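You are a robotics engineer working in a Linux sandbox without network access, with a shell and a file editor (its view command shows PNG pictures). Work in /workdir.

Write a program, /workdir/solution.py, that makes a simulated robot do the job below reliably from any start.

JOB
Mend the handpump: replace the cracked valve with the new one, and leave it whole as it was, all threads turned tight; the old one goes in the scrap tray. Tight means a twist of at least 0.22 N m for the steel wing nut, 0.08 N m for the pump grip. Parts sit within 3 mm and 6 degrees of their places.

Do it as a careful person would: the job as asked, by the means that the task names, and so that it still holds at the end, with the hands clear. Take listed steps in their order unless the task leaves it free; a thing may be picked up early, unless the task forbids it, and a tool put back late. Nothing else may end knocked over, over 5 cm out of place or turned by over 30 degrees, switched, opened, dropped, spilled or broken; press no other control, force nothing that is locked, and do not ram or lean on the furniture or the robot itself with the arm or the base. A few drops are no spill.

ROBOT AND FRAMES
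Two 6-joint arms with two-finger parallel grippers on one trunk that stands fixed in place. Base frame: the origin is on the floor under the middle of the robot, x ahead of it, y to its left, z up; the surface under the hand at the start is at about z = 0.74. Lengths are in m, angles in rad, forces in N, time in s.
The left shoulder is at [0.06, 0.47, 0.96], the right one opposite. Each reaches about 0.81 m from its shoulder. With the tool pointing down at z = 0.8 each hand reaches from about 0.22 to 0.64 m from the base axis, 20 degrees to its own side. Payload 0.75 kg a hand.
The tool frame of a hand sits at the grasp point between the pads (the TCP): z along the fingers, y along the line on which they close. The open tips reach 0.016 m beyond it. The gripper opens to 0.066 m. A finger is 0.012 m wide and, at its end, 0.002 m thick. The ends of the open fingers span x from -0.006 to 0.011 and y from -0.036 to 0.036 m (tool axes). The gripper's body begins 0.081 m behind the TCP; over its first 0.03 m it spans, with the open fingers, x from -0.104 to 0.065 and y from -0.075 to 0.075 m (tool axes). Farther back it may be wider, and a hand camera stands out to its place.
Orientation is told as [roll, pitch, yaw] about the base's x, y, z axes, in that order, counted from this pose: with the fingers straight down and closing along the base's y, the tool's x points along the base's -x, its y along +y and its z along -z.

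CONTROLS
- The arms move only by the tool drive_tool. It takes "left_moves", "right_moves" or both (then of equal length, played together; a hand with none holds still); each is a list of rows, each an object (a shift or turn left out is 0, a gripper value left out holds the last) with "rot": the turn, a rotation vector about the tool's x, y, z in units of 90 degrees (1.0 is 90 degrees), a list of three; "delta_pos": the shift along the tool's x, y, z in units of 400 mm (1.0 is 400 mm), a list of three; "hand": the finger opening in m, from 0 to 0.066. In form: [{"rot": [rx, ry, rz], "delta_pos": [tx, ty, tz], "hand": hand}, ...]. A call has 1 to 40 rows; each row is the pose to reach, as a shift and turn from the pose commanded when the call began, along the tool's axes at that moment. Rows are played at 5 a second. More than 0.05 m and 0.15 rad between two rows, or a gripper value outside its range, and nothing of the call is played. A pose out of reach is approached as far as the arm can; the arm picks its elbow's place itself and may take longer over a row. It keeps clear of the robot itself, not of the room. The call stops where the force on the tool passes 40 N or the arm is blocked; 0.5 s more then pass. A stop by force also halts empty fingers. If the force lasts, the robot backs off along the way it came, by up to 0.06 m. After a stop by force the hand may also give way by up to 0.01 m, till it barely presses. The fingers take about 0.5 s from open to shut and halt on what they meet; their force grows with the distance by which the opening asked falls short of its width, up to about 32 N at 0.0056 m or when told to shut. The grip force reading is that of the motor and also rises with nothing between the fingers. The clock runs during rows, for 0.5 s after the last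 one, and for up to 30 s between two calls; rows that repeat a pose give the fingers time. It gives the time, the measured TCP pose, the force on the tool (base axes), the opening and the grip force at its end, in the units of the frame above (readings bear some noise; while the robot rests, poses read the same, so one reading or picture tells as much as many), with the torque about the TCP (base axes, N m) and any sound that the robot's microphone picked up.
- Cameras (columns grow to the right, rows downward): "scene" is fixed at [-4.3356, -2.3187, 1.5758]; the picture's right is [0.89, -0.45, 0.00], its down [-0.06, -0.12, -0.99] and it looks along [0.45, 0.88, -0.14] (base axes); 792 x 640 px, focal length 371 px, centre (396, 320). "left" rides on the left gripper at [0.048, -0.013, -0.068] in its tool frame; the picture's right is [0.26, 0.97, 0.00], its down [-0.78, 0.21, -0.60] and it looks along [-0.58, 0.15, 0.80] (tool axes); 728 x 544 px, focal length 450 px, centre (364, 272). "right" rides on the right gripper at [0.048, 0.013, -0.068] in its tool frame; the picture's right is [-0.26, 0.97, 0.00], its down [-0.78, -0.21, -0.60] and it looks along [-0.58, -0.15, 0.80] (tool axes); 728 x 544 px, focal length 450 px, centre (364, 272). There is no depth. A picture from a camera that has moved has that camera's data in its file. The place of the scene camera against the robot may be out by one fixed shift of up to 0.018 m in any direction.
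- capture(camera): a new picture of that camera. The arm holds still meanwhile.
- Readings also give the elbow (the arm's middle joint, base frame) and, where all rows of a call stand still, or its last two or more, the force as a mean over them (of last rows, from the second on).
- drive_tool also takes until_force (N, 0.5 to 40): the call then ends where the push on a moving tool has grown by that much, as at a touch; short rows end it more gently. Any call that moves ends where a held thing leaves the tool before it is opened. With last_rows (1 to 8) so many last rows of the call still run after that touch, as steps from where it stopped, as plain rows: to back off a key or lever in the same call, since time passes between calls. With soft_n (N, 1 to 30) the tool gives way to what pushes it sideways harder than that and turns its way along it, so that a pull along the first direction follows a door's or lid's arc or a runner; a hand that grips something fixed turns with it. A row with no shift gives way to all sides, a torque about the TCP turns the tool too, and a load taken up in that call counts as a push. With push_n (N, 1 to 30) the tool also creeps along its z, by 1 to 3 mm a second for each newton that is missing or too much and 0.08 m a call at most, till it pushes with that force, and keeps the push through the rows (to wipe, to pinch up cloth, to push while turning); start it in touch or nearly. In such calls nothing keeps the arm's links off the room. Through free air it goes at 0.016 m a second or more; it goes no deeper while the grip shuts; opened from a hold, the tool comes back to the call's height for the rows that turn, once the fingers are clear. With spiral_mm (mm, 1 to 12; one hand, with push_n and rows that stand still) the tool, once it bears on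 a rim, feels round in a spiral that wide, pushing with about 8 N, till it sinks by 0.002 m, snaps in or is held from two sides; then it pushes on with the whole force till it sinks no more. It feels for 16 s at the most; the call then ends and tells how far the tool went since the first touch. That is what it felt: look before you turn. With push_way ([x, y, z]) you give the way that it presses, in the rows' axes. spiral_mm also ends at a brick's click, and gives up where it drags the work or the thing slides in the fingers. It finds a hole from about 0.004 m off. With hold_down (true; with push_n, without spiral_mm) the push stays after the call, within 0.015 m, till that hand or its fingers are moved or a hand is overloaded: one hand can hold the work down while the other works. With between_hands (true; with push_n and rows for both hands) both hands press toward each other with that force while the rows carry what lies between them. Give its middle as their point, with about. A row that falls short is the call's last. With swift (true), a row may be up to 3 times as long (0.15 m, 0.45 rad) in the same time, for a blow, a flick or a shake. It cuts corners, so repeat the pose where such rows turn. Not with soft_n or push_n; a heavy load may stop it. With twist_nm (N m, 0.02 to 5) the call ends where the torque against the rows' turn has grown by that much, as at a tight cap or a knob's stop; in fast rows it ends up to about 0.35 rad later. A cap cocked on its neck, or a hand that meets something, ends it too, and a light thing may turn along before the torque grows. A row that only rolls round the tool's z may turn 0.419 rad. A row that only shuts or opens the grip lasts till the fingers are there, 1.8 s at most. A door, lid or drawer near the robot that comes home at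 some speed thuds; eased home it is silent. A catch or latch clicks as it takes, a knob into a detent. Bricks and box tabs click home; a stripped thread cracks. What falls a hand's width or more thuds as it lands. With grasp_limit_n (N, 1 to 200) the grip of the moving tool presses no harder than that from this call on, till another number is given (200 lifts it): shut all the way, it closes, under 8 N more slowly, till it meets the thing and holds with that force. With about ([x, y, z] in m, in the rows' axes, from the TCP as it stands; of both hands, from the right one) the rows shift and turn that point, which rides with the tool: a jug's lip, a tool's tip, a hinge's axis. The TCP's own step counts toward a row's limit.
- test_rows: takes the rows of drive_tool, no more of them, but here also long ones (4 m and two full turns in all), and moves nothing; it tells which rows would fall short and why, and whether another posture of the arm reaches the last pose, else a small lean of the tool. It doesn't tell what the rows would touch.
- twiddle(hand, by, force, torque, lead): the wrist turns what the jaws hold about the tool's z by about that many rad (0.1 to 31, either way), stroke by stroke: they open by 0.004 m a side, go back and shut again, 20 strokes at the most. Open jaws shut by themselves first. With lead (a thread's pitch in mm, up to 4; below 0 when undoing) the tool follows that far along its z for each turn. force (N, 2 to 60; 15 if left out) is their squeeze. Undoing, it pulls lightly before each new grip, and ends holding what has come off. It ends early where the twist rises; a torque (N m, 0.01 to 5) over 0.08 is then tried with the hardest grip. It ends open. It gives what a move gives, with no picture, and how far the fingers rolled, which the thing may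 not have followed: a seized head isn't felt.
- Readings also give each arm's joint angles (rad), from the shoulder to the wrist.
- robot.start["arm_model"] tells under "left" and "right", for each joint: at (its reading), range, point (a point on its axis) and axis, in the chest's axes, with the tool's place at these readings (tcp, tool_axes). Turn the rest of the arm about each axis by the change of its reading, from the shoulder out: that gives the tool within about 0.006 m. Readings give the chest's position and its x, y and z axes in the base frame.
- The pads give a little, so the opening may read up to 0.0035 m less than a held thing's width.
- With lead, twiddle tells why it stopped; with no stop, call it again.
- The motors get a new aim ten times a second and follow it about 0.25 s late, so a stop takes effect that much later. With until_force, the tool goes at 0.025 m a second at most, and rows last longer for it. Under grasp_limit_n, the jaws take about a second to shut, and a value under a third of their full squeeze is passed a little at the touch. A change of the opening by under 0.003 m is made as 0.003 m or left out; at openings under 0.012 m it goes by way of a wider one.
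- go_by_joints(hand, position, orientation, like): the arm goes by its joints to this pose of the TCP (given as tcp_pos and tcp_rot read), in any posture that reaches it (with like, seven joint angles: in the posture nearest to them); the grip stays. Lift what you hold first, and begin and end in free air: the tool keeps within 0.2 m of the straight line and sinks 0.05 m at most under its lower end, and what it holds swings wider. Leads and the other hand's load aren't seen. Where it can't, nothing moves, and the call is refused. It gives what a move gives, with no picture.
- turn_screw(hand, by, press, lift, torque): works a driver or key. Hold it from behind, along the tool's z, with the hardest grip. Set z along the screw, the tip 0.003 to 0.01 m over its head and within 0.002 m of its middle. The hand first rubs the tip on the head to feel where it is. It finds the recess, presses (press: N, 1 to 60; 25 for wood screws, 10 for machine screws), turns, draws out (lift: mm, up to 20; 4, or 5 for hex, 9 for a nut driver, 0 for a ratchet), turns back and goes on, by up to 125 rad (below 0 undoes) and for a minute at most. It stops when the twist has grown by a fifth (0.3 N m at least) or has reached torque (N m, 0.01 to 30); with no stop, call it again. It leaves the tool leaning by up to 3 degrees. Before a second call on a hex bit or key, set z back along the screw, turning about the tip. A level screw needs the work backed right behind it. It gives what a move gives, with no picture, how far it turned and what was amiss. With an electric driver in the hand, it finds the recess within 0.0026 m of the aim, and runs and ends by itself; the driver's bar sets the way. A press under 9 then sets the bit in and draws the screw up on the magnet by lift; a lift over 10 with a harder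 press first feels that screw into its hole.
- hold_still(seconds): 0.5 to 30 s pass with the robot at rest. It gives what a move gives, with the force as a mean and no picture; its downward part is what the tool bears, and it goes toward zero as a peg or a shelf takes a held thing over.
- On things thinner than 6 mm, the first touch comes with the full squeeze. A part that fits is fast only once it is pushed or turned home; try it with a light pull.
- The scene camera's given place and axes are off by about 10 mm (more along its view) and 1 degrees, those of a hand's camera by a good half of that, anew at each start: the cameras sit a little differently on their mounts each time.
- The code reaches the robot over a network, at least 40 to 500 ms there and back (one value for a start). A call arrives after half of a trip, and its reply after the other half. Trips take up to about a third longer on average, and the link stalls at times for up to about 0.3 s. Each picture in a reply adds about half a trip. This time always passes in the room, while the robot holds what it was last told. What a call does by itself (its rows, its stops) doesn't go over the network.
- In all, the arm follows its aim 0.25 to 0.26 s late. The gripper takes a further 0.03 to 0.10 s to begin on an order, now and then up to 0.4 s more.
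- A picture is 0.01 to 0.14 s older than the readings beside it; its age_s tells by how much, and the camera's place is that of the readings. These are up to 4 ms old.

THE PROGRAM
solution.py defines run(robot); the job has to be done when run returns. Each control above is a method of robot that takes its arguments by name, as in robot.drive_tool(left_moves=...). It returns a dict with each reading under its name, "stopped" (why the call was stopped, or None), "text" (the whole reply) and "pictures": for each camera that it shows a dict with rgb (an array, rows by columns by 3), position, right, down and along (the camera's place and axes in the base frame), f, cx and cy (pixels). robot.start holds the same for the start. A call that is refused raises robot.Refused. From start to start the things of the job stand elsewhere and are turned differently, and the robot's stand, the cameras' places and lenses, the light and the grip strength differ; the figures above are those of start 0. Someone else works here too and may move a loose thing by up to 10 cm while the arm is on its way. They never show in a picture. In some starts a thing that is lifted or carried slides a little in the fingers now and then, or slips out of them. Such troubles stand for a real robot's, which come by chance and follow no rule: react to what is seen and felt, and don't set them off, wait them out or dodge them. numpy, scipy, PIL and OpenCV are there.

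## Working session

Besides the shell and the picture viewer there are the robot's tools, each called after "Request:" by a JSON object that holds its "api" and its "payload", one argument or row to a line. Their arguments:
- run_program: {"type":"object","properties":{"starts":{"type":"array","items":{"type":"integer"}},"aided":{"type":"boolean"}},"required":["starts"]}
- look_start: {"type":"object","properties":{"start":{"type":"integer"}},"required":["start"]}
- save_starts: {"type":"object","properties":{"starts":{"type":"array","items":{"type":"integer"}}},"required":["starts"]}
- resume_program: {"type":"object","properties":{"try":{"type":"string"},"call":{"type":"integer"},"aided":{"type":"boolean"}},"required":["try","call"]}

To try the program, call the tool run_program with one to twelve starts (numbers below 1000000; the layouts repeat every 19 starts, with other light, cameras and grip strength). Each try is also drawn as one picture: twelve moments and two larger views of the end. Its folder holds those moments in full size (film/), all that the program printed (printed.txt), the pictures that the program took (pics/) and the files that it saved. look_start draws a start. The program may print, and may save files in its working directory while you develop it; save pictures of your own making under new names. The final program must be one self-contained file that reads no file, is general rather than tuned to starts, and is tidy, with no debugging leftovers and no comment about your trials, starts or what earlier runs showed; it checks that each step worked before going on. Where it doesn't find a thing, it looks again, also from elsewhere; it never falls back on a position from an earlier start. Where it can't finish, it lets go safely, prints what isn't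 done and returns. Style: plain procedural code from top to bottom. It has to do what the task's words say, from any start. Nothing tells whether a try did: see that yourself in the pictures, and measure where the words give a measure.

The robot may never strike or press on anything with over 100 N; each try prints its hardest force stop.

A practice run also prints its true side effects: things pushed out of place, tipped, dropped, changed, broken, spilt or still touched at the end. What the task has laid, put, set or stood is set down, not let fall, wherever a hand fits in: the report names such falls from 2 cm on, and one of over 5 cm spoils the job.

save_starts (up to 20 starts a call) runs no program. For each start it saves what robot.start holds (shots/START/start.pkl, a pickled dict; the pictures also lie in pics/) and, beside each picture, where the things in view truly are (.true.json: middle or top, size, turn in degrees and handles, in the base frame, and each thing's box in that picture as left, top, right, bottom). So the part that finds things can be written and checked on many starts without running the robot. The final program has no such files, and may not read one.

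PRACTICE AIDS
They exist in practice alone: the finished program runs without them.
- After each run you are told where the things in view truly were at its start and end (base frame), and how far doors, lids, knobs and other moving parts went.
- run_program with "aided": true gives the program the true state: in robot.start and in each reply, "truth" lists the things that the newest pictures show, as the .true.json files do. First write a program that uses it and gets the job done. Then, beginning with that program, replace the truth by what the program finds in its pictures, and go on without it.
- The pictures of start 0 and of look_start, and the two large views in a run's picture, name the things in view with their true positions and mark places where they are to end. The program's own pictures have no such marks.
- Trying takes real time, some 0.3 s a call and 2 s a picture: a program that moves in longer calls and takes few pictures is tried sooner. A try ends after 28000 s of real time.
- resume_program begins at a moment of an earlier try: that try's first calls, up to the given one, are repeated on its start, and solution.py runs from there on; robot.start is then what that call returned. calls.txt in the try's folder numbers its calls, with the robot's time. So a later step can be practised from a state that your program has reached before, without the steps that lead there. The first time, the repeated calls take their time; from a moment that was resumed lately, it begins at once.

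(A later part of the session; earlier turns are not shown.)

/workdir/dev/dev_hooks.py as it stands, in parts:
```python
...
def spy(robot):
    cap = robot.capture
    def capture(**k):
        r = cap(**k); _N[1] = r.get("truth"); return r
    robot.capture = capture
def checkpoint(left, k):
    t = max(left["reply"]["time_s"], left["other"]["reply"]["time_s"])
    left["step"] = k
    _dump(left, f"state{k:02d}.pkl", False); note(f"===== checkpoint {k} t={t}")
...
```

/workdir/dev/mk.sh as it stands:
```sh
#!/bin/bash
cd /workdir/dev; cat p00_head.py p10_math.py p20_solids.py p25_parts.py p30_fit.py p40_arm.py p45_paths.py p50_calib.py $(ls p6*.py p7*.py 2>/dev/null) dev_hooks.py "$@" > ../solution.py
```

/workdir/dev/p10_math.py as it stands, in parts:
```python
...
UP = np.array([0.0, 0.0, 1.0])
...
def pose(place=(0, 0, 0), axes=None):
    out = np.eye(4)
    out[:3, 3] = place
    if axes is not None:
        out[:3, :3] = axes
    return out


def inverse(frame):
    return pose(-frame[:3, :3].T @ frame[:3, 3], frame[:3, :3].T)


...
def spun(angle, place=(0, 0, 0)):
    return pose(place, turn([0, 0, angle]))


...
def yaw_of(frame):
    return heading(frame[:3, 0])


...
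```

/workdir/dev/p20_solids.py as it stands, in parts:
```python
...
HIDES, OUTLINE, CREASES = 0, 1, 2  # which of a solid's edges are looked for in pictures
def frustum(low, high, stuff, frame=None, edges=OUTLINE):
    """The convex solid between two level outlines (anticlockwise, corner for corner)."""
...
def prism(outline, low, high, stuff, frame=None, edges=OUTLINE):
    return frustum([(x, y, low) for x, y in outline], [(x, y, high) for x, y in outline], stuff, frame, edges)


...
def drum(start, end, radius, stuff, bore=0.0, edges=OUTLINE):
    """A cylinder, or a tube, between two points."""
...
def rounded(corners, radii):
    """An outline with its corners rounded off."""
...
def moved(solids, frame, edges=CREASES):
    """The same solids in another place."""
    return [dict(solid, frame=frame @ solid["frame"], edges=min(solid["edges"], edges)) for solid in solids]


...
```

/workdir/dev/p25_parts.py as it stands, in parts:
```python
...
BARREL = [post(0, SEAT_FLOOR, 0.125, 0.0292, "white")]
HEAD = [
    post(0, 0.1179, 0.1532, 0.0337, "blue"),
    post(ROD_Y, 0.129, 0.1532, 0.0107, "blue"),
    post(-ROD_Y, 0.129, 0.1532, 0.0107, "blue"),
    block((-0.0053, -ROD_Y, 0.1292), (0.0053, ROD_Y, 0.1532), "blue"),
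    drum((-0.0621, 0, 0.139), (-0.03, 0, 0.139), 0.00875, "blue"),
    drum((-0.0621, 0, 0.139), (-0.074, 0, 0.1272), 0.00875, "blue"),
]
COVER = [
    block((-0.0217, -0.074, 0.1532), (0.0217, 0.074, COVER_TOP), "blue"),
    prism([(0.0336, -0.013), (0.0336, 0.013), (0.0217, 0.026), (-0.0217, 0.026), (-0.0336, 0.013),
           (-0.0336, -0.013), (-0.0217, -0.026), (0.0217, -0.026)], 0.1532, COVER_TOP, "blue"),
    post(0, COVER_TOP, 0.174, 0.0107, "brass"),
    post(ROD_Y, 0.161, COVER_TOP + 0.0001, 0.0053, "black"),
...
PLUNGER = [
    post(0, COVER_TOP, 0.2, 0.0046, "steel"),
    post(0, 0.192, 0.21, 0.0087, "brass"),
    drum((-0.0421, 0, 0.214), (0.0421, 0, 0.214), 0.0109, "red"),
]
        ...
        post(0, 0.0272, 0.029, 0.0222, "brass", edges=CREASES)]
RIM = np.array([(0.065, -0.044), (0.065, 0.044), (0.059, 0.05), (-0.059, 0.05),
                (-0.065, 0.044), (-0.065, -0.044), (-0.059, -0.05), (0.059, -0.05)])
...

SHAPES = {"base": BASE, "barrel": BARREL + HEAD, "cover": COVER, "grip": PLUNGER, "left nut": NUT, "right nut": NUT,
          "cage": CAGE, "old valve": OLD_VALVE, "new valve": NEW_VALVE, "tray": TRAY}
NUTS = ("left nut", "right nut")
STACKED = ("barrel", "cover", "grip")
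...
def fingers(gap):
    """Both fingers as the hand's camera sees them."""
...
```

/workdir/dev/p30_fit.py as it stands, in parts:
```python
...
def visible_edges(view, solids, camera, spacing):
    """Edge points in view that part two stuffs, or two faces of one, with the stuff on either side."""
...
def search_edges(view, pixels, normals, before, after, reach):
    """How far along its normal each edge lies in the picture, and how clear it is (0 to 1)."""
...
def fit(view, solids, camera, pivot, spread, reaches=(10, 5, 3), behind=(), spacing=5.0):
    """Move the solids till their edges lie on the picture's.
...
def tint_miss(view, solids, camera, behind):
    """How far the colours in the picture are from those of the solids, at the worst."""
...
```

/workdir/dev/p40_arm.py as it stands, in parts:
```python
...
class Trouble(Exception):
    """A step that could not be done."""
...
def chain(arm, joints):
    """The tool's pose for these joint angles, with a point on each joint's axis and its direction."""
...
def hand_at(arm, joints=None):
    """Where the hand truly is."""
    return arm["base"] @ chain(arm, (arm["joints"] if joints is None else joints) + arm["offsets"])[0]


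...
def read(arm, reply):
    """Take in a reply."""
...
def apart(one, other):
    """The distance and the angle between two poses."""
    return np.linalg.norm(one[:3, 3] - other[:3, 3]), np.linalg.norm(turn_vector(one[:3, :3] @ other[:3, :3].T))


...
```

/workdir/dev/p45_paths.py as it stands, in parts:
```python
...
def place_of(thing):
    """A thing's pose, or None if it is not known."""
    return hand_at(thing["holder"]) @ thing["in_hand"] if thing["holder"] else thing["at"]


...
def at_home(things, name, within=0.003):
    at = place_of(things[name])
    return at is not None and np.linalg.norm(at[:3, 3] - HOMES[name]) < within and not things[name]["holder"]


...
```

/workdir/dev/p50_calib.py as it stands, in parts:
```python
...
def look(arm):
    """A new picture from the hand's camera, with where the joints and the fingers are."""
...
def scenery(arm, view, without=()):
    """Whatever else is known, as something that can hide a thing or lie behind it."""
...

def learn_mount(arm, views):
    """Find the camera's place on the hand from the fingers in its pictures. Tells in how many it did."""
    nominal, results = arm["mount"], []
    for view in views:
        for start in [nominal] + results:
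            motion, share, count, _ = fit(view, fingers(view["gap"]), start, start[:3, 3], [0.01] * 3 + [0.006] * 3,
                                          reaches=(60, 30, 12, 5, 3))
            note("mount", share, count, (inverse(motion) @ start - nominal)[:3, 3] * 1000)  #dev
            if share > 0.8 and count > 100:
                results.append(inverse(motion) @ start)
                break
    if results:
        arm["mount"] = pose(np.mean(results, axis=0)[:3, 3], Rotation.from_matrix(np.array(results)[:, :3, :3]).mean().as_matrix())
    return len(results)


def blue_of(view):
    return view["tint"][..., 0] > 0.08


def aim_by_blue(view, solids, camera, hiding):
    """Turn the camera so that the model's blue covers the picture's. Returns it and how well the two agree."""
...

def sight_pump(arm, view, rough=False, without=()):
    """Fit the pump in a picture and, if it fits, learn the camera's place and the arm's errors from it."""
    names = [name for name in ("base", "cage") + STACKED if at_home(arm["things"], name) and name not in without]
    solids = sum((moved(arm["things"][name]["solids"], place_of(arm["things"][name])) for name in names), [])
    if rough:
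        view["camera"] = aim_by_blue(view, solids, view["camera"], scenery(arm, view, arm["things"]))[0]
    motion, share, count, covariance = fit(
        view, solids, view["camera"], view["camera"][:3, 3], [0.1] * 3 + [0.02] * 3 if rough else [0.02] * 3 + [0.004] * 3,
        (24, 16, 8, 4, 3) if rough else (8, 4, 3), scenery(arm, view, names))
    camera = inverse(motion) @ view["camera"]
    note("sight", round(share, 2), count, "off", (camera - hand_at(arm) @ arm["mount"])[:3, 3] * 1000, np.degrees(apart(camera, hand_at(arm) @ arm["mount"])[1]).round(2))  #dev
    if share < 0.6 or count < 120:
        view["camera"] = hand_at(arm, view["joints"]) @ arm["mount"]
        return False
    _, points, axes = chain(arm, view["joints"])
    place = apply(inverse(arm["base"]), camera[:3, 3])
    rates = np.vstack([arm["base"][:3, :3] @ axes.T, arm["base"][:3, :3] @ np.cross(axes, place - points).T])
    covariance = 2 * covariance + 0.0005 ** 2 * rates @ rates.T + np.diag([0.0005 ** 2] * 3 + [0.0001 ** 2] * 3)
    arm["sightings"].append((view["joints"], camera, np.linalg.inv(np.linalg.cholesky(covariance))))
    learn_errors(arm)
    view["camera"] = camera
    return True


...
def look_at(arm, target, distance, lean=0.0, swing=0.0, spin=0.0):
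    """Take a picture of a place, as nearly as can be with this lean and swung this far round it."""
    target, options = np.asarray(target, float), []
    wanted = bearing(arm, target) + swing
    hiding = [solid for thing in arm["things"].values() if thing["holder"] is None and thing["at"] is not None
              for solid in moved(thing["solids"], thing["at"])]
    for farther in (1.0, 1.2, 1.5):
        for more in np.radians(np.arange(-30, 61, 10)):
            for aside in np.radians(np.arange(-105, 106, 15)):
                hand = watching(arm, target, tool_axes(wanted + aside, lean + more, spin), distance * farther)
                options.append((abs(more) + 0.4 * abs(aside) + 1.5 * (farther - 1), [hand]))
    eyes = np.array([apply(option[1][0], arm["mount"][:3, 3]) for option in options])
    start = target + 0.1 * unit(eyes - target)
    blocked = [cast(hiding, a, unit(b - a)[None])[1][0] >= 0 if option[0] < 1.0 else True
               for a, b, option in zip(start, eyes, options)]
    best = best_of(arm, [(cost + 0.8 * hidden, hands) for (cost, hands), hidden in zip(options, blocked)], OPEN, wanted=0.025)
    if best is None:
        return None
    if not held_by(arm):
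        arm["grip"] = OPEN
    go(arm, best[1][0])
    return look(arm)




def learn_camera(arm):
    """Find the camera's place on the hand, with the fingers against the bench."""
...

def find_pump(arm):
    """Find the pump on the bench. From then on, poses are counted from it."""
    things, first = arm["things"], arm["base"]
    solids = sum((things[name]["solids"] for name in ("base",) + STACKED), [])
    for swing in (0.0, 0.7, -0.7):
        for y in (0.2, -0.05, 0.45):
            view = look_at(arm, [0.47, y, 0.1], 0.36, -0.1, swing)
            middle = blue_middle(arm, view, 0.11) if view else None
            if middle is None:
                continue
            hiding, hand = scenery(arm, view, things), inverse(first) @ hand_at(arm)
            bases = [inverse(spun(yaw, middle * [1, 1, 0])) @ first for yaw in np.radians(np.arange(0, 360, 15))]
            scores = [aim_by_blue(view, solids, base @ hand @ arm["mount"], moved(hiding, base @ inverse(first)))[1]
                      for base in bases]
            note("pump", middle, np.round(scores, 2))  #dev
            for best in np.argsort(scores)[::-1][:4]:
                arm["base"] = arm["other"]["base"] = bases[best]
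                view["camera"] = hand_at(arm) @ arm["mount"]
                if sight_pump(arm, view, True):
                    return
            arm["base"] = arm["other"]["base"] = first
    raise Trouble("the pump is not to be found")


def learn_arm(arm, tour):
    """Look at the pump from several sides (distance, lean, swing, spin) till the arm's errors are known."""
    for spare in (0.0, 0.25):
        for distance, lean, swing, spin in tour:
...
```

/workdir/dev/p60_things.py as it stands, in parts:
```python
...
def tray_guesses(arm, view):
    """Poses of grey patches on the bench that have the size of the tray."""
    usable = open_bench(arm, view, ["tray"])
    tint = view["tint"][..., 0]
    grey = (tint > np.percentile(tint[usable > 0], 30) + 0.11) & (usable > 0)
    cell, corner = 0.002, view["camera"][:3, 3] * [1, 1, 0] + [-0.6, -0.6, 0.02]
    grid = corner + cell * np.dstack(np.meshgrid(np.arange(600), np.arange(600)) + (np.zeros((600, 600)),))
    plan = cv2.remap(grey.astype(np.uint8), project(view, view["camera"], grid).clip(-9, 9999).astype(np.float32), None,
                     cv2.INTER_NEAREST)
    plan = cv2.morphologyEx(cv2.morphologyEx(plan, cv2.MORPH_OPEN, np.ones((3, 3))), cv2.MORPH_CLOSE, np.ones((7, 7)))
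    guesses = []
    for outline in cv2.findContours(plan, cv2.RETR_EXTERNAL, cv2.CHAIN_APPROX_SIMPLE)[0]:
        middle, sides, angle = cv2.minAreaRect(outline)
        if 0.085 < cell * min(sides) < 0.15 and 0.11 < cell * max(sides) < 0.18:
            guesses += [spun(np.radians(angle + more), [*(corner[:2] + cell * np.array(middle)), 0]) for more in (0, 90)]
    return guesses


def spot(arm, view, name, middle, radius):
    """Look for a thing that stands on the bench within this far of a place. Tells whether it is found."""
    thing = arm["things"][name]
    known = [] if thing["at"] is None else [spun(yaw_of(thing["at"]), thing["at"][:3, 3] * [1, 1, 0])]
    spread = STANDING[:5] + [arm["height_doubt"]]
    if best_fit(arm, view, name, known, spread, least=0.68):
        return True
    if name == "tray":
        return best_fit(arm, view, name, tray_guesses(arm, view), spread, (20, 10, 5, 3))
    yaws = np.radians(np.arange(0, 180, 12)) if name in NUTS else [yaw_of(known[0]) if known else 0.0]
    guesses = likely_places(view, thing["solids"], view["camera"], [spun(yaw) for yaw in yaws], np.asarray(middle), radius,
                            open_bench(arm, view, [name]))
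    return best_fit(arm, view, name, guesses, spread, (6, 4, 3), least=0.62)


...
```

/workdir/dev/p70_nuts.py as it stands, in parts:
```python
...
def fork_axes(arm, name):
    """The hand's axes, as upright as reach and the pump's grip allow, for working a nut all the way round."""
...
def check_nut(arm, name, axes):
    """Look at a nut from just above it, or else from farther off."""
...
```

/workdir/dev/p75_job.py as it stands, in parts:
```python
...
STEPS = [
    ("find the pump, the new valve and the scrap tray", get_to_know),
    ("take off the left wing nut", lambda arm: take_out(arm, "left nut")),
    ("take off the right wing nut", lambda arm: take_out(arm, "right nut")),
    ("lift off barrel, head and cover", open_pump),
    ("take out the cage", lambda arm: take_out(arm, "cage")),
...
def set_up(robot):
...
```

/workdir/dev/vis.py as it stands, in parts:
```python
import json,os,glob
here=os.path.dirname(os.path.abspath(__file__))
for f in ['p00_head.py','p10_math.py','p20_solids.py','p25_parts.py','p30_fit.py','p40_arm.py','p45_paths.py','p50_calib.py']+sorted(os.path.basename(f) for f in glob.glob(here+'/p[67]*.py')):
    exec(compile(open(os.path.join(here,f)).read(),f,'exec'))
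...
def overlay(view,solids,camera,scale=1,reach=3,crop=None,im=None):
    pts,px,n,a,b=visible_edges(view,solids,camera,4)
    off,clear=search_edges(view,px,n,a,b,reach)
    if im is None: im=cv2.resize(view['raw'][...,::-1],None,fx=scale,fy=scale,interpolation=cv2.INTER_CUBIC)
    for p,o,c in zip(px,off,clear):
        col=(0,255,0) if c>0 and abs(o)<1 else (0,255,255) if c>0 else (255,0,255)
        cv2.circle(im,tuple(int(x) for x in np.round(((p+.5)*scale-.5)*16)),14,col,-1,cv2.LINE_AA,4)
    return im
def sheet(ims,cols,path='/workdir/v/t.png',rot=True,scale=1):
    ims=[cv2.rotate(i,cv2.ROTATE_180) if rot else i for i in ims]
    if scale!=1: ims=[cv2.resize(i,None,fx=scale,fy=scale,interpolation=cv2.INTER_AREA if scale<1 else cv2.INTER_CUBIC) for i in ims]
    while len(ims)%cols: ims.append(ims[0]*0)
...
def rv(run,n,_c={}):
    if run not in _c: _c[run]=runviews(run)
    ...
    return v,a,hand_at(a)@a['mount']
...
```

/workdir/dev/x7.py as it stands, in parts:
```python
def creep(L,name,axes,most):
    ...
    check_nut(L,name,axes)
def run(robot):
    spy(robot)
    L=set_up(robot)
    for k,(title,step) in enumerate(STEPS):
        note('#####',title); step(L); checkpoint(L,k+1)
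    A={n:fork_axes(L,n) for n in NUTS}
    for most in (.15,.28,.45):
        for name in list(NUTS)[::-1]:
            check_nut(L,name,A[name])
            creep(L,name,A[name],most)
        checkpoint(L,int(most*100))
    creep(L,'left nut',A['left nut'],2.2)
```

View /workdir/v/t.png

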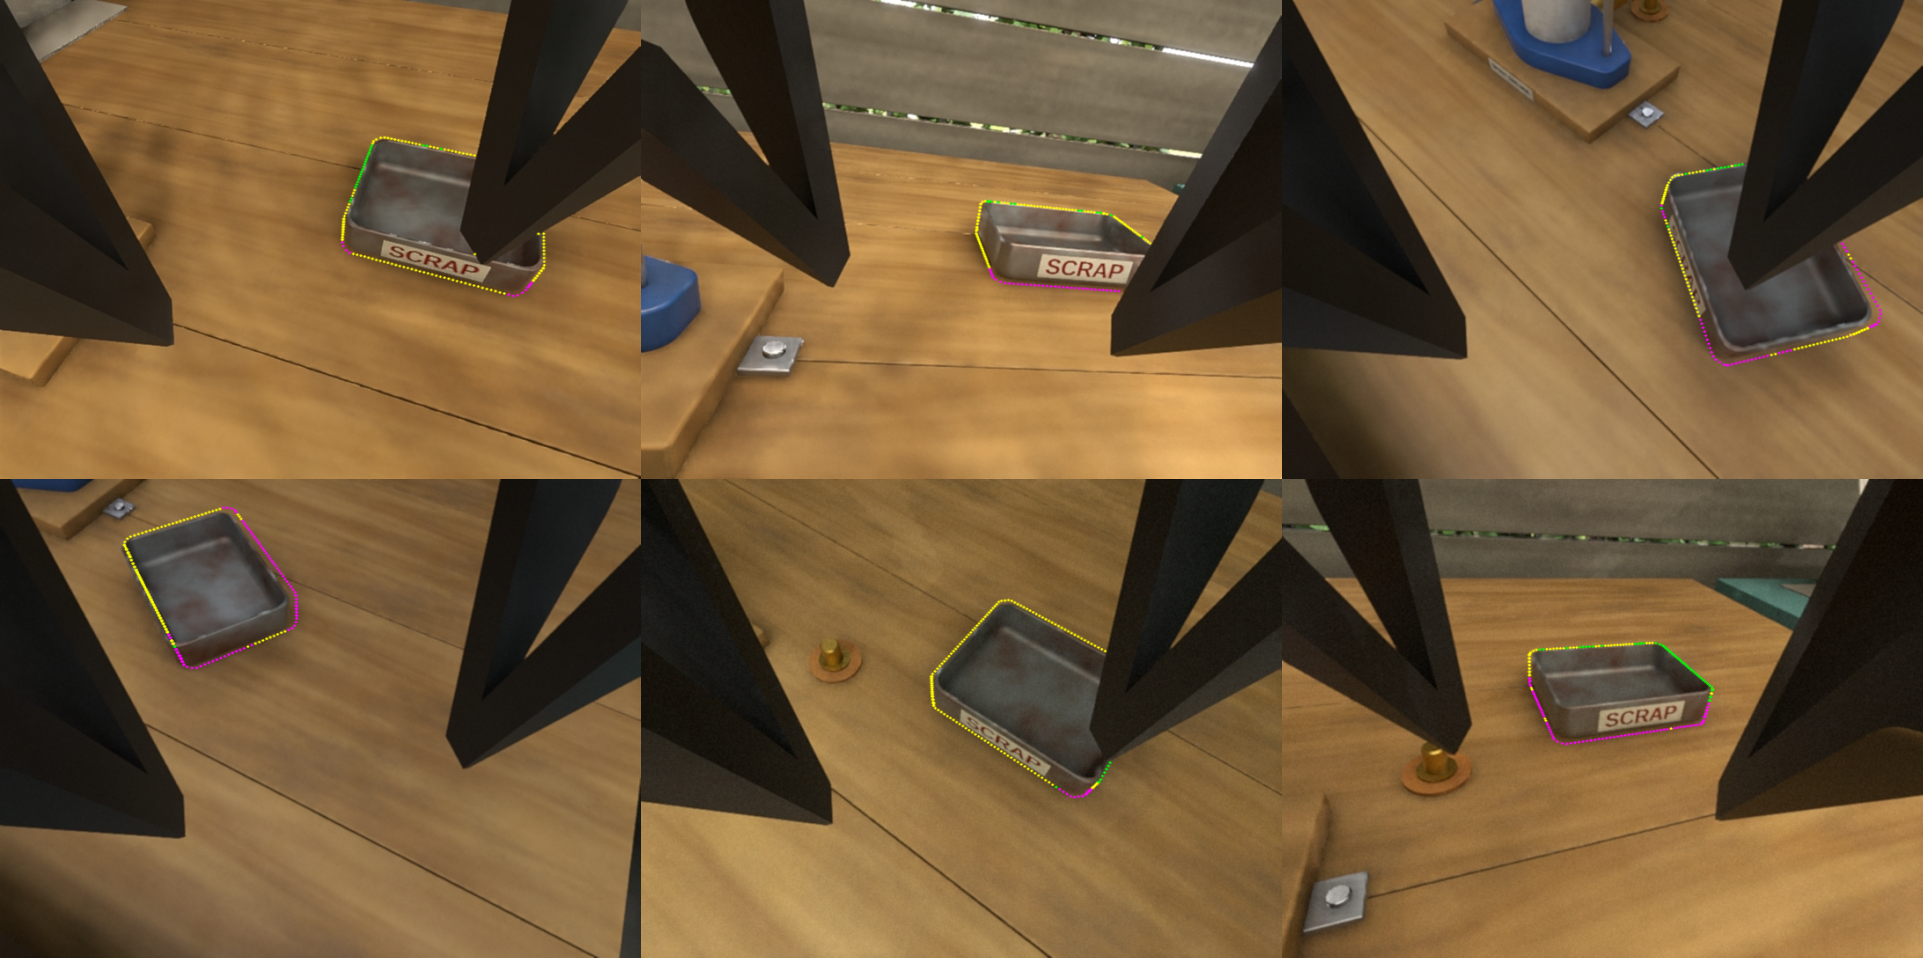

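```bash
cd /workdir/dev; cat > /tmp/a.py <<'EOF'
exec(open('/workdir/dev/vis.py').read().replace('__file__','"/workdir/dev/vis.py"'))
def tray(hx,hy,r,h,inset,foot):
    R=np.array(rounded([(hx,-hy),(hx,hy),(-hx,hy),(-hx,-hy)],r))
    Rb=np.array(rounded([(hx-inset,-hy+inset),(hx-inset,hy-inset),(-hx+inset,hy-inset),(-hx+inset,-hy+inset)],r))
    return [frustum(np.c_[Rb,np.full(16,foot)],np.c_[R,np.full(16,h)],'steel')]
V=[]
for run,n,at in [('025_start0',20,spun(np.pi/2,[.14,-.3,0])),('025_start0',24,spun(np.pi/2,[.14,-.3,0])),('025_start5',19,spun(np.radians(57),[-.055,-.256,0])),('025_start5',22,spun(np.radians(57),[-.055,-.256,0])),('025_start6',20,spun(np.pi/2,[.14,-.3,0])),('025_start6',24,spun(np.pi/2,[.14,-.3,0])),('025_start4',19,spun(np.radians(171),[-.044,.266,0])),('025_start4',21,spun(np.radians(171),[-.044,.266,0])),('025_start4',25,spun(np.radians(171),[-.044,.266,0]))]:
    v,a,c=rv(run,n); V.append((v,a,c,at,scenery(a,v,['tray'])))
def score(p,show=False):
    S=tray(*p); tot=0; ims=[]
    for v,a,c,at,beh in V:
        m,share,count,_=fit(v,moved(S,at),c,at[:3,3],[.004,.004,.05,.004,.004,.0005],(8,4,3),beh,4.)
        pts,px,n,aa,b=visible_edges(v,moved(S,m@at)+beh,c,4); off,cl=search_edges(v,px,n,aa,b,4)
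        tot+=np.mean((cl>0)/(1+(off/1.2)**2))
        if show: print(round(share,2),count,(m@at-at)[:3,3]*1000); ims.append(overlay(v,moved(S,m@at)+beh,c))
    if show: sheet(ims,3,scale=.7)
    return tot/len(V)
p=np.array([.063,.048,.01,.03,.001,.002]); best=score(p)
for step in (.001,.0005):
  for rep in range(2):
    for i in range(6):
        for s in (1,-1):
            while True:
                q=p.copy(); q[i]+=s*step*(3 if i==2 else 1)
                sc=score(q)
                if sc>best: p,best=q,sc
                else: break
    print(p,best)
score(p,True)
EOF
time python /tmp/a.py
```

```text
[0.064 0.049 0.01  0.029 0.001 0.002] 0.5890097932303553
[0.065 0.049 0.01  0.029 0.001 0.002] 0.6027036754256729
[0.065 0.049 0.01  0.029 0.001 0.002] 0.6027036754256729
[0.065 0.049 0.01  0.029 0.001 0.002] 0.6027036754256729
0.86 107 [ 0.8911 -0.1132 -0.3274]
0.78 98 [ 1.7712 -0.4489 -0.1331]
0.67 89 [-1.8426  3.0862  0.1137]
0.67 94 [-5.2033  0.4928 -0.0393]
0.89 124 [-1.0905 -0.9863  0.0031]
0.74 115 [ 1.2396 -1.5633 -0.1299]
0.5 56 [ 6.1185 -1.4049 -0.1301]
0.47 97 [4.1456 0.2208 0.0757]
0.54 76 [ 0.2214 -1.4309  0.0666]
real	0m56.770s
user	0m56.754s
sys	0m0.228s
```

View /workdir/v/t.png

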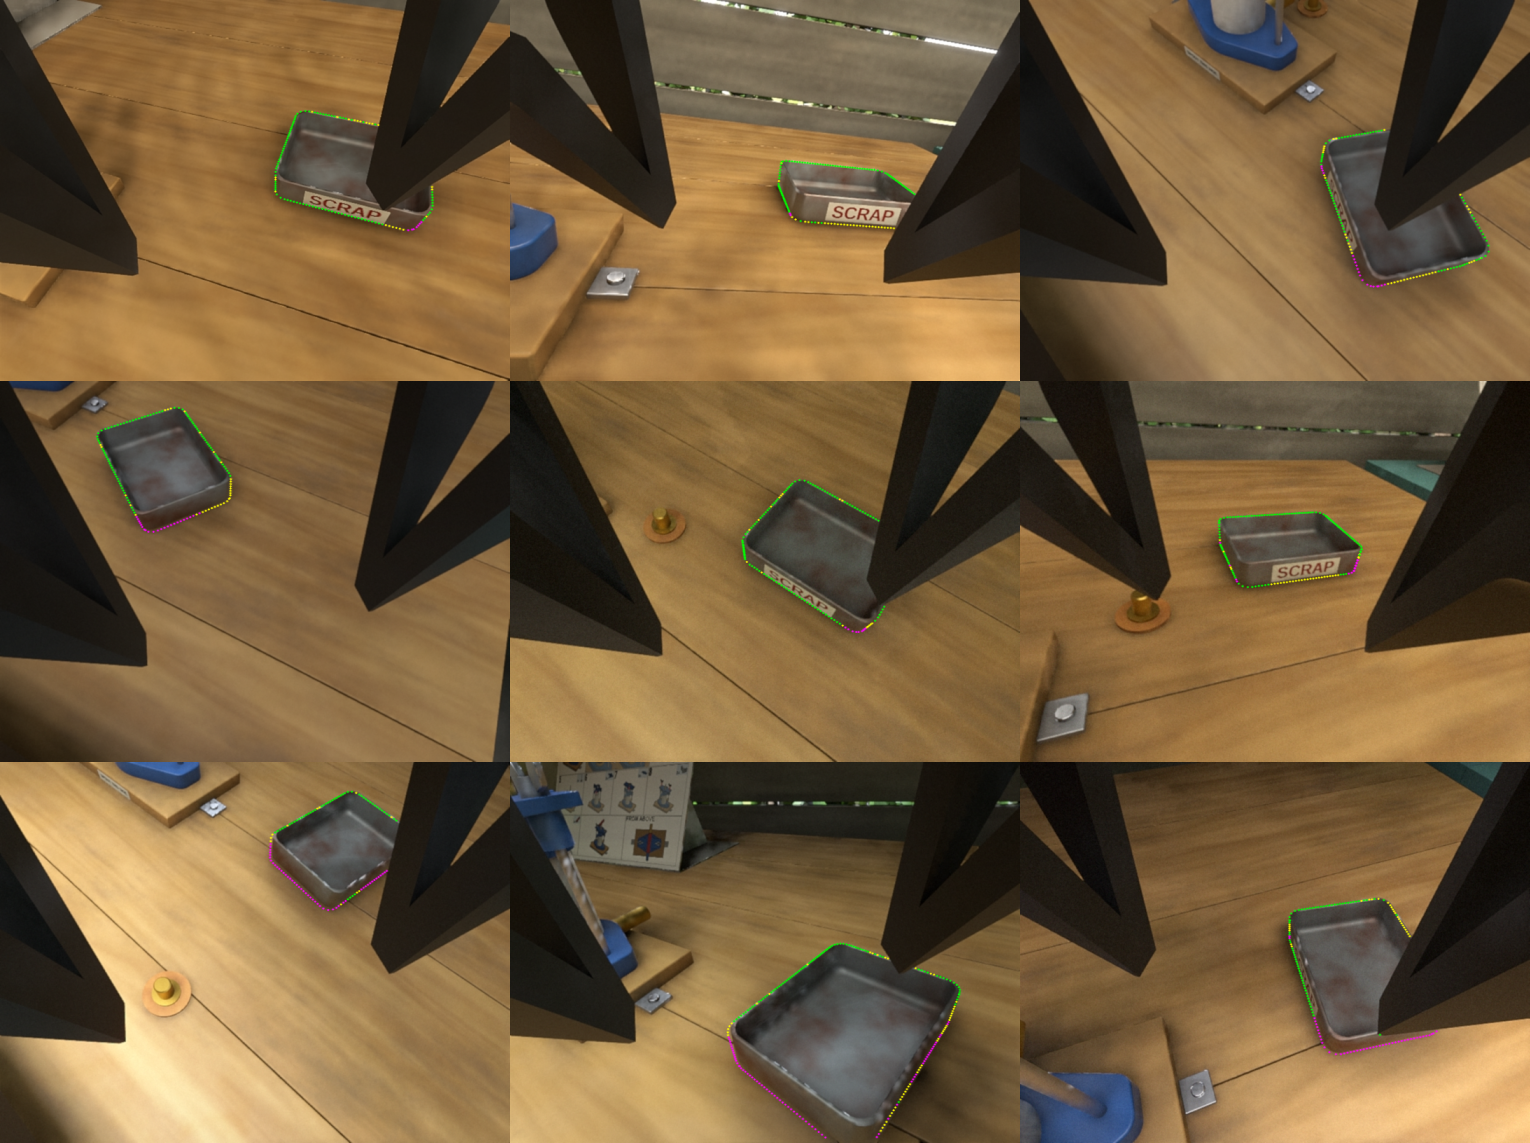

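```bash
cd /workdir/dev; python - <<'EOF'
import re
def sub(f,a,b,n=1):
    s=open(f).read(); assert s.count(a)>=1,(f,a); open(f,'w').write(s.replace(a,b) if n==0 else s.replace(a,b,n))
s=open('p25_parts.py').read()
i=s.index('RIM = np.array([(0.065'); j=s.index('SHAPES =')
s=s[:i]+'''RIM = np.array([(0.065, -0.042), (0.065, 0.042), (0.058, 0.049), (-0.058, 0.049),
                (-0.065, 0.042), (-0.065, -0.042), (-0.058, -0.049), (0.058, -0.049)])
TRAY_FLOOR = 0.004
TRAY = [prism(0.97 * RIM, 0, TRAY_FLOOR, "steel", edges=HIDES)] + [  # the outside of its walls mirrors the bench
    wall for a, b in zip(RIM, np.roll(RIM, -1, axis=0))
    for wall in (prism([a, b, 0.96 * b, 0.96 * a], TRAY_FLOOR, 0.029, "steel"),
                 prism([1.005 * a, 1.005 * b, 0.97 * b, 0.97 * a], 0, 0.0285, "wood", edges=HIDES))]

'''+s[j:]
open('p25_parts.py','w').write(s)

s=open('p50_calib.py').read()
i=s.index('def learn_mount'); j=s.index('def blue_of')
s=s[:i]+'''def learn_mount(arm, views):
    """Find the camera's place on the hand from the fingers in its pictures. Tells whether two of them agree on it."""
    def refitted(view, start, reaches):
        motion, share, count, _ = fit(view, fingers(view["gap"]), start, start[:3, 3], [0.01] * 3 + [0.006] * 3, reaches)
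        note("mount", share, count, (inverse(motion) @ start - arm["mount"])[:3, 3] * 1000)  #dev
        return share * (count > 100), inverse(motion) @ start

    starts = [refitted(view, pose(shift) @ arm["mount"], (60, 30, 12, 5, 3))[1] for view in views
              for shift in (-0.006 * UP, 0.006 * UP)]
    results = max(([refitted(view, start, (5, 3)) for view in views] for start in starts),
                  key=lambda results: sum(share for share, _ in results))
    mounts = np.array([mount for share, mount in results if share > 0.8])
    if len(mounts) > 1:
        arm["mount"] = pose(mounts[:, :3, 3].mean(0), Rotation.from_matrix(mounts[:, :3, :3]).mean().as_matrix())
    return len(mounts) > 1


'''+s[j:]
i=s.index('def sight_pump'); j=s.index('    _, points, axes = chain(arm, view["joints"])')
s=s[:i]+'''def fit_pump(arm, view, rough, without=()):
    """The camera's pose at which the pump fits the picture, and its covariance. None, if it does not fit."""
    names = [name for name in ("base", "cage") + STACKED if at_home(arm["things"], name) and name not in without]
    solids = sum((moved(arm["things"][name]["solids"], place_of(arm["things"][name])) for name in names), [])
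    if rough:
        view = dict(view, camera=aim_by_blue(view, solids, view["camera"], scenery(arm, view, arm["things"]))[0])
    motion, share, count, covariance = fit(
        view, solids, view["camera"], view["camera"][:3, 3], [0.1] * 3 + [0.02] * 3 if rough else [0.02] * 3 + [0.004] * 3,
        (24, 16, 8, 4, 3) if rough else (8, 4, 3), scenery(arm, view, names))
    camera = inverse(motion) @ view["camera"]
    note("sight", round(share, 2), count, "off", (camera - hand_at(arm) @ arm["mount"])[:3, 3] * 1000, np.degrees(apart(camera, hand_at(arm) @ arm["mount"])[1]).round(2))  #dev
    return (camera, covariance) if share >= 0.6 and count >= 120 else (None, None)


def sight_pump(arm, view, rough=False, without=()):
    """Learn the camera's place and the arm's errors from the pump in a picture. Tells whether it shows there."""
    camera, covariance = fit_pump(arm, view, rough, without)
    if camera is None:
        return False
'''+s[j:]
i=s.index('            for best in np.argsort(scores)'); j=s.index('    raise Trouble("the pump is not to be found")')
s=s[:i]+'''            for best in np.argsort(scores)[::-1][:4]:
                set_base(arm, view, bases[best])
                camera = fit_pump(arm, view, True)[0]
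                if camera is not None:
                    hiding = moved(fingers(view["gap"]), camera @ inverse(arm["mount"]))
                    as_is, turned = (aim_by_blue(view, moved(solids, spun(yaw)), camera, hiding)[1] for yaw in (0, np.pi))
                    note("spout", as_is, turned)  #dev
                    set_base(arm, view, spun(np.pi * (turned > as_is)) @ bases[best])
                    if abs(as_is - turned) > 0.04 and sight_pump(arm, view, True):
                        return
            set_base(arm, view, first)
'''+s[j:]
s=s.replace('def find_pump(arm):\n    """Find the pump on the bench. From then on, poses are counted from it."""','''def set_base(arm, view, base):
    arm["base"] = arm["other"]["base"] = base
    view["camera"] = hand_at(arm) @ arm["mount"]


def find_pump(arm):
    """Find the pump on the bench, and the side that its spout is on. From then on, poses are counted from it."""''')
s=s.replace('return look(arm)\n\n\n\n\ndef','return look(arm)\n\n\ndef')
open('p50_calib.py','w').write(s)
EOF
cat > /tmp/a.py <<'EOF'
exec(open('/workdir/dev/vis.py').read().replace('__file__','"/workdir/dev/vis.py"'))
np.set_printoptions(precision=2)
def note(*a): print('   ',*a)
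import time
for s in (0,4,5,6):
    run=f'025_start{s}'
    for ns in ((1,2,3),(12,13,14)):
        V=[rv(run,n) for n in ns]; a=V[0][1]; m=a['mount']; n0=note; note=lambda *a:None; t=time.time(); r=learn_mount(a,[v[0] for v in V]); note=n0
        print(s,a['side'],r,(a['mount']-m)[:3,3]*1000,time.time()-t)
    v,a,c=rv(run,4)
    look_at=lambda *k: v
    find_pump(a); print(inverse(a['base'])[:3,3],np.degrees(yaw_of(a['base'])))
    for n in range(19,27):
        v,a,c=rv(run,n); a['things']['tray']['at']=None
        print(run,n,a['side'],spot(a,v,'tray',None,0))
EOF
python /tmp/a.py
```

```text
0 left True [-0.16  3.34  0.56] 1.165762186050415
0 right True [-3.63  1.36 10.33] 1.0404860973358154
    pump [0.5  0.1  0.11] [ 0.48  0.37  0.28  0.13  0.14  0.25  0.23  0.13 -0.01  0.04  0.18  0.32  0.43  0.37  0.32  0.17  0.14  0.26  0.26  0.16  0.01  0.    0.13  0.34]
    sight 0.91 366 off [17.8   6.44  5.33] 4.11
    spout 0.6345108695652174 0.5788097609561753
    sight 0.91 366 off [17.8   6.44  5.33] 4.11
[0.48 0.09 0.74] 1.3117220534090543
025_start0 19 right False
    refit tray 0.0 0 0.18 [295.14 204.35   0.  ] yaw 86.2 moved [0. 0. 0.] [0. 0. 0.]
    refit tray 0.05 1 0.18 [295.59 204.74   0.76] yaw 176.0 moved [0.45 0.39 0.76] [-0.    0.   -0.19]
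    refit tray 0.49 73 0.1 [ 139.94 -283.84   -0.61] yaw 89.8 moved [-0.66 -0.02 -0.61] [-0.    0.   -0.22]
    refit tray 0.55 79 0.08 [ 138.54 -284.18   -0.67] yaw -179.6 moved [-2.05 -0.36 -0.67] [ 0.02 -0.01  0.38]
025_start0 20 right False
025_start0 21 right False
    refit tray 0.09 8 0.1 [ 121.87 -316.84    1.68] yaw 27.6 moved [ 1.88 -1.26  1.68] [-0.    0.01 -0.44]
    refit tray 0.26 20 0.1 [ 122.55 -316.66    2.15] yaw 114.9 moved [ 2.56 -1.08  2.15] [-0.    0.   -3.21]
025_start0 22 right False
025_start0 23 left False
    refit tray 0.83 102 0.14 [ 141.86 -301.     -0.38] yaw 90.1 moved [-2.08  7.56 -0.38] [0.1  0.04 1.3 ]
025_start0 24 left True
025_start0 25 right False
    refit tray 0.7 76 0.11 [ 139.24 -300.16   -0.13] yaw 89.5 moved [-0.87  4.37 -0.13] [ 0.03  0.01 -0.47]
    refit tray 0.37 37 0.18 [ 139.56 -313.75    0.21] yaw -179.7 moved [-0.55 -9.23  0.21] [-0.03  0.    0.28]
025_start0 26 left True
4 left True [-3.16 -2.64  9.02] 1.1012885570526123
4 right True [-6.62 -0.97 14.62] 1.0396063327789307
    pump [0.47 0.27 0.11] [0.47 0.2  0.16 0.14 0.17 0.21 0.2  0.22 0.25 0.24 0.37 0.41 0.48 0.24 0.12 0.12 0.19 0.24 0.23 0.21 0.2  0.27 0.39 0.43]
    sight 0.8 314 off [16.16 38.81 -1.68] 6.08
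    spout 0.7063508064516129 0.7383558917197452
    sight 0.9 355 off [-16.22 -38.94  -1.67] 6.1
    spout 0.735218253968254 0.7032757234726688
    sight 0.85 351 off [-27.81  -0.68  -1.62] 12.82
    spout 0.7437100638977636 0.71167071197411
    sight 0.79 310 off [27.8   0.52 -1.66] 12.84
    spout 0.7089717741935484 0.7437100638977636
    pump [0.47 0.27 0.11] [0.47 0.2  0.16 0.14 0.17 0.21 0.2  0.22 0.25 0.24 0.37 0.41 0.48 0.24 0.12 0.12 0.19 0.24 0.23 0.21 0.2  0.27 0.39 0.43]
    sight 0.8 314 off [16.16 38.81 -1.68] 6.08
    spout 0.7063508064516129 0.7383558917197452
    sight 0.9 355 off [-16.22 -38.94  -1.67] 6.1
    spout 0.735218253968254 0.7032757234726688
    sight 0.85 351 off [-27.81  -0.68  -1.62] 12.82
    spout 0.7437100638977636 0.71167071197411
    sight 0.79 310 off [27.8   0.52 -1.66] 12.84
    spout 0.7089717741935484 0.7437100638977636
    pump [0.47 0.27 0.11] [0.47 0.2  0.16 0.14 0.17 0.21 0.2  0.22 0.25 0.24 0.37 0.41 0.48 0.24 0.12 0.12 0.19 0.24 0.23 0.21 0.2  0.27 0.39 0.43]
    sight 0.8 314 off [16.16 38.81 -1.68] 6.08
    spout 0.7063508064516129 0.7383558917197452
    sight 0.9 355 off [-16.22 -38.94  -1.67] 6.1
    spout 0.735218253968254 0.7032757234726688
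    sight 0.85 351 off [-27.81  -0.68  -1.62] 12.82
    spout 0.7437100638977636 0.71167071197411
    sight 0.79 310 off [27.8   0.52 -1.66] 12.84
    spout 0.7089717741935484 0.7437100638977636
    pump [0.47 0.27 0.11] [0.47 0.2  0.16 0.14 0.17 0.21 0.2  0.22 0.25 0.24 0.37 0.41 0.48 0.24 0.12 0.12 0.19 0.24 0.23 0.21 0.2  0.27 0.39 0.43]
    sight 0.8 314 off [16.16 38.81 -1.68] 6.08
    spout 0.7063508064516129 0.7383558917197452
    sight 0.9 355 off [-16.22 -38.94  -1.67] 6.1
    spout 0.735218253968254 0.7032757234726688
    sight 0.85 351 off [-27.81  -0.68  -1.62] 12.82
    spout 0.7437100638977636 0.71167071197411
    sight 0.79 310 off [27.8   0.52 -1.66] 12.84
    spout 0.7089717741935484 0.7437100638977636
    pump [0.47 0.27 0.11] [0.47 0.2  0.16 0.14 0.17 0.21 0.2  0.22 0.25 0.24 0.37 0.41 0.48 0.24 0.12 0.12 0.19 0.24 0.23 0.21 0.2  0.27 0.39 0.43]
    sight 0.8 314 off [16.16 38.81 -1.68] 6.08
    spout 0.7063508064516129 0.7383558917197452
    sight 0.9 355 off [-16.22 -38.94  -1.67] 6.1
    spout 0.735218253968254 0.7032757234726688
    sight 0.85 351 off [-27.81  -0.68  -1.62] 12.82
    spout 0.7437100638977636 0.71167071197411
    sight 0.79 310 off [27.8   0.52 -1.66] 12.84
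    spout 0.7089717741935484 0.7437100638977636
    pump [0.47 0.27 0.11] [0.47 0.2  0.16 0.14 0.17 0.21 0.2  0.22 0.25 0.24 0.37 0.41 0.48 0.24 0.12 0.12 0.19 0.24 0.23 0.21 0.2  0.27 0.39 0.43]
    sight 0.8 314 off [16.16 38.81 -1.68] 6.08
    spout 0.7063508064516129 0.7383558917197452
    sight 0.9 355 off [-16.22 -38.94  -1.67] 6.1
    spout 0.735218253968254 0.7032757234726688
    sight 0.85 351 off [-27.81  -0.68  -1.62] 12.82
    spout 0.7437100638977636 0.71167071197411
    sight 0.79 310 off [27.8   0.52 -1.66] 12.84
    spout 0.7089717741935484 0.7437100638977636
    pump [0.47 0.27 0.11] [0.47 0.2  0.16 0.14 0.17 0.21 0.2  0.22 0.25 0.24 0.37 0.41 0.48 0.24 0.12 0.12 0.19 0.24 0.23 0.21 0.2  0.27 0.39 0.43]
    sight 0.8 314 off [16.16 38.81 -1.68] 6.08
    spout 0.7063508064516129 0.7383558917197452
    sight 0.9 355 off [-16.22 -38.94  -1.67] 6.1
    spout 0.735218253968254 0.7032757234726688
    sight 0.85 351 off [-27.81  -0.68  -1.62] 12.82
    spout 0.7437100638977636 0.71167071197411
    sight 0.79 310 off [27.8   0.52 -1.66] 12.84
    spout 0.7089717741935484 0.7437100638977636
    pump [0.47 0.27 0.11] [0.47 0.2  0.16 0.14 0.17 0.21 0.2  0.22 0.25 0.24 0.37 0.41 0.48 0.24 0.12 0.12 0.19 0.24 0.23 0.21 0.2  0.27 0.39 0.43]
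    sight 0.8 314 off [16.16 38.81 -1.68] 6.08
    spout 0.7063508064516129 0.7383558917197452
    sight 0.9 355 off [-16.22 -38.94  -1.67] 6.1
    spout 0.735218253968254 0.7032757234726688
    sight 0.85 351 off [-27.81  -0.68  -1.62] 12.82
    spout 0.7437100638977636 0.71167071197411
    sight 0.79 310 off [27.8   0.52 -1.66] 12.84
    spout 0.7089717741935484 0.7437100638977636
    pump [0.47 0.27 0.11] [0.47 0.2  0.16 0.14 0.17 0.21 0.2  0.22 0.25 0.24 0.37 0.41 0.48 0.24 0.12 0.12 0.19 0.24 0.23 0.21 0.2  0.27 0.39 0.43]
    sight 0.8 314 off [16.16 38.81 -1.68] 6.08
    spout 0.7063508064516129 0.7383558917197452
    sight 0.9 355 off [-16.22 -38.94  -1.67] 6.1
    spout 0.735218253968254 0.7032757234726688
    sight 0.85 351 off [-27.81  -0.68  -1.62] 12.82
    spout 0.7437100638977636 0.71167071197411
    sight 0.79 310 off [27.8   0.52 -1.66] 12.84
    spout 0.7089717741935484 0.7437100638977636Traceback (most recent call last):
  File "/tmp/a.py", line 12, in <module>
    find_pump(a); print(inverse(a['base'])[:3,3],np.degrees(yaw_of(a['base'])))
    ~~~~~~~~~^^^
  File "p50_calib.py", line 202, in find_pump
    raise Trouble("the pump is not to be found")
Trouble: the pump is not to be found
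```

```bash
cd /workdir/dev; cat > /tmp/sub.py <<'EOF'
def sub(f,a,b,n=1):
    s=open('/workdir/dev/'+f).read(); assert s.count(a)>=1,(f,a); assert n==0 or s.count(a)==1,('many',f,a); open('/workdir/dev/'+f,'w').write(s.replace(a,b))
def cut(f,a,b,new):
    s=open('/workdir/dev/'+f).read(); i=s.index(a); j=s.index(b,i) if b else len(s); open('/workdir/dev/'+f,'w').write(s[:i]+new+s[j:])
EOF
cp /tmp/sub.py sub.py; python - <<'EOF'
from sub import *
sub('p25_parts.py','''    drum((-0.0621, 0, 0.139), (-0.03, 0, 0.139), 0.00875, "blue"),
    drum((-0.0621, 0, 0.139), (-0.074, 0, 0.1272), 0.00875, "blue"),
]''',''']
SPOUT = [drum((-0.0621, 0, 0.139), (-0.03, 0, 0.139), 0.00875, "blue"),
         drum((-0.0621, 0, 0.139), (-0.074, 0, 0.1272), 0.00875, "blue")]''')
sub('p25_parts.py','BARREL + HEAD,','BARREL + HEAD + SPOUT,')
cut('p50_calib.py','                    hiding = moved(fingers(view["gap"]), camera','            set_base(arm, view, first)','''                    hiding = moved(fingers(view["gap"]), camera @ inverse(arm["mount"])) + BARREL + HEAD + COVER + PLUNGER
                    as_is, turned = (tint_miss(view, moved(SPOUT, spun(yaw)), camera, hiding) > 0.33 for yaw in (0, np.pi))
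                    note("spout", [tint_miss(view, moved(SPOUT, spun(yaw)), camera, hiding) for yaw in (0, np.pi)])  #dev
                    set_base(arm, view, spun(np.pi * as_is) @ bases[best])
                    if as_is != turned and sight_pump(arm, view, True):
                        return
''')
sub('p60_things.py','''            guesses += [spun(np.radians(angle + more), [*(corner[:2] + cell * np.array(middle)), 0]) for more in (0, 90)]''',
'''            guesses += [spun(np.radians(angle + more), [*(corner[:2] + cell * np.array(middle)), 0]) @ pose([x, y, 0])
                        for x, y in 0.015 * np.array([(0, 0), (1, 0), (-1, 0), (0, 1), (0, -1)]) for more in (0, 90)]''')
sub('p60_things.py','tray_guesses(arm, view), spread, (20, 10, 5, 3))','tray_guesses(arm, view), np.multiply(spread, [1, 1, 1, 3, 3, 1]), (16, 10, 5, 3), 0.65)')
EOF
cat > /tmp/a.py <<'EOF'
exec(open('/workdir/dev/vis.py').read().replace('__file__','"/workdir/dev/vis.py"'))
np.set_printoptions(precision=2)
R=[]
def note(*a):
    if a[0]=='refit': R.append(a[2:4])
    elif a[0]!='pump': print('   ',*a)
import time
for s in (0,4,5,6):
    run=f'025_start{s}'
    v,a,c=rv(run,4)
    look_at=lambda *k: v
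    find_pump(a); print(inverse(a['base'])[:3,3],np.degrees(yaw_of(a['base'])))
    for n in range(19,27):
        v,a,c=rv(run,n); a['things']['tray']['at']=None; R.clear()
        r=spot(a,v,'tray',None,0); at=a['things']['tray']['at']
        print(run,n,a['side'],r,None if at is None else (at[:3,3]*1000,np.degrees(yaw_of(at)).round()),sorted([(float(x),y) for x,y in R])[::-1][:4])
EOF
python /tmp/a.py
```

```text
    sight 0.91 366 off [17.8   6.44  5.33] 4.11
    spout [np.float64(0.05356313586235045), np.float64(0.5493898868560791)]
    sight 0.91 366 off [17.8   6.44  5.33] 4.11
[0.48 0.09 0.74] 1.3117220534090543
025_start0 19 right False None []
025_start0 20 right True (array([ 140.44, -300.04,   -0.9 ]), np.float64(90.0)) [(0.96, 140), (0.55, 79), (0.54, 25), (0.51, 76)]
025_start0 21 right False None []
025_start0 22 right False None [(0.42, 35), (0.24, 20), (0.24, 19), (0.2, 13)]
025_start0 23 left False None []
025_start0 24 left True (array([ 140.65, -300.32,   -0.1 ]), np.float64(91.0)) [(0.82, 101)]
025_start0 25 right False None []
025_start0 26 left True (array([ 139.27, -299.7 ,   -0.07]), np.float64(90.0)) [(0.72, 78), (0.7, 76), (0.69, 75), (0.67, 73)]
    sight 0.8 314 off [16.16 38.81 -1.68] 6.08
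    spout [np.float64(0.5258946299552918), np.float64(0.03236027359962462)]
    sight 0.9 355 off [-16.22 -38.94  -1.67] 6.1
[0.5  0.31 0.74] 1.1126539646942253
025_start4 19 right True (array([-43.02, 263.35,  -2.9 ]), np.float64(172.0)) [(0.94, 130), (0.27, 37)]
025_start4 20 right False None []
025_start4 21 right True (array([-39.21, 266.42,   0.52]), np.float64(171.0)) [(0.77, 182), (0.74, 171), (0.57, 98), (0.55, 104)]
025_start4 22 right False None []
025_start4 23 left False None [(0.24, 4), (0.17, 3), (0.07, 3), (0.04, 1)]
025_start4 24 left False None []
025_start4 25 left True (array([-42.58, 265.44,   0.17]), np.float64(171.0)) [(0.93, 26), (0.86, 24), (0.82, 23), (0.78, 22)]
025_start4 26 right True (array([-44.59, 262.59,  -4.2 ]), np.float64(171.0)) [(0.85, 121), (0.24, 33)]
    sight 0.94 375 off [-9.4  -1.45  2.02] 4.45
    spout [np.float64(0.020788860321044933), np.float64(0.4971219182014465)]
    sight 0.94 375 off [-9.4  -1.45  2.02] 4.45
[0.49 0.19 0.74] 3.561922183924285
025_start5 19 right True (array([ -56.49, -253.11,    0.14]), np.float64(57.0)) [(0.89, 145)]
025_start5 20 right True (array([ -56.6 , -255.19,    3.1 ]), np.float64(57.0)) [(0.81, 105)]
025_start5 21 right False None []
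025_start5 22 right True (array([ -59.75, -255.04,   -0.48]), np.float64(57.0)) [(0.78, 132)]
025_start5 23 right True (array([ -56.48, -253.04,   -0.35]), np.float64(57.0)) [(0.85, 138)]
025_start5 24 right True (array([ -56.98, -255.33,    2.96]), np.float64(57.0)) [(0.83, 110)]
025_start5 25 right False None []
025_start5 26 left False None []
    sight 0.92 358 off [-14.77  17.21   4.23] 5.22
    spout [np.float64(0.056283164024353016), np.float64(0.5572191953659058)]
    sight 0.92 358 off [-14.77  17.21   4.23] 5.22
[0.49 0.14 0.74] 4.029618638802746
025_start6 19 right False None []
025_start6 20 right True (array([ 139.34, -300.93,   -0.45]), np.float64(90.0)) [(0.87, 140)]
025_start6 21 right False None []
025_start6 22 right False None [(0.2, 16), (0.19, 16), (0.19, 14), (0.17, 14)]
025_start6 23 left False None []
025_start6 24 left True (array([ 141.13, -301.54,   -0.18]), np.float64(90.0)) [(0.92, 129)]
025_start6 25 right False None []
025_start6 26 right True (array([ 139.75, -300.88,   -1.21]), np.float64(90.0)) [(0.91, 146)]
```

```bash
cd /workdir/dev; python - <<'EOF'
from sub import *
cut('x7.py','def run(robot):',None,'''def run(robot):
    import traceback
    spy(robot)
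    t0=time.time()
    try:
        L=set_up(robot)
        for k,(title,step) in enumerate(STEPS):
            note('#####',title); step(L); checkpoint(L,k+1)
        A={n:fork_axes(L,n) for n in NUTS}
        for most in (.15,.28,.45):
            for name in list(NUTS)[::-1]:
                check_nut(L,name,A[name])
                creep(L,name,A[name],most)
            checkpoint(L,int(most*100))
        creep(L,'left nut',A['left nut'],2.2)
    except Exception:
        note(traceback.format_exc()); print(title, traceback.format_exc()[-300:])
    print('real',round(time.time()-t0),'cpu',round(time.process_time()))
''')
EOF
./mk.sh x7.py; python lint.py | grep -v unused
```

```text
(no output)
```

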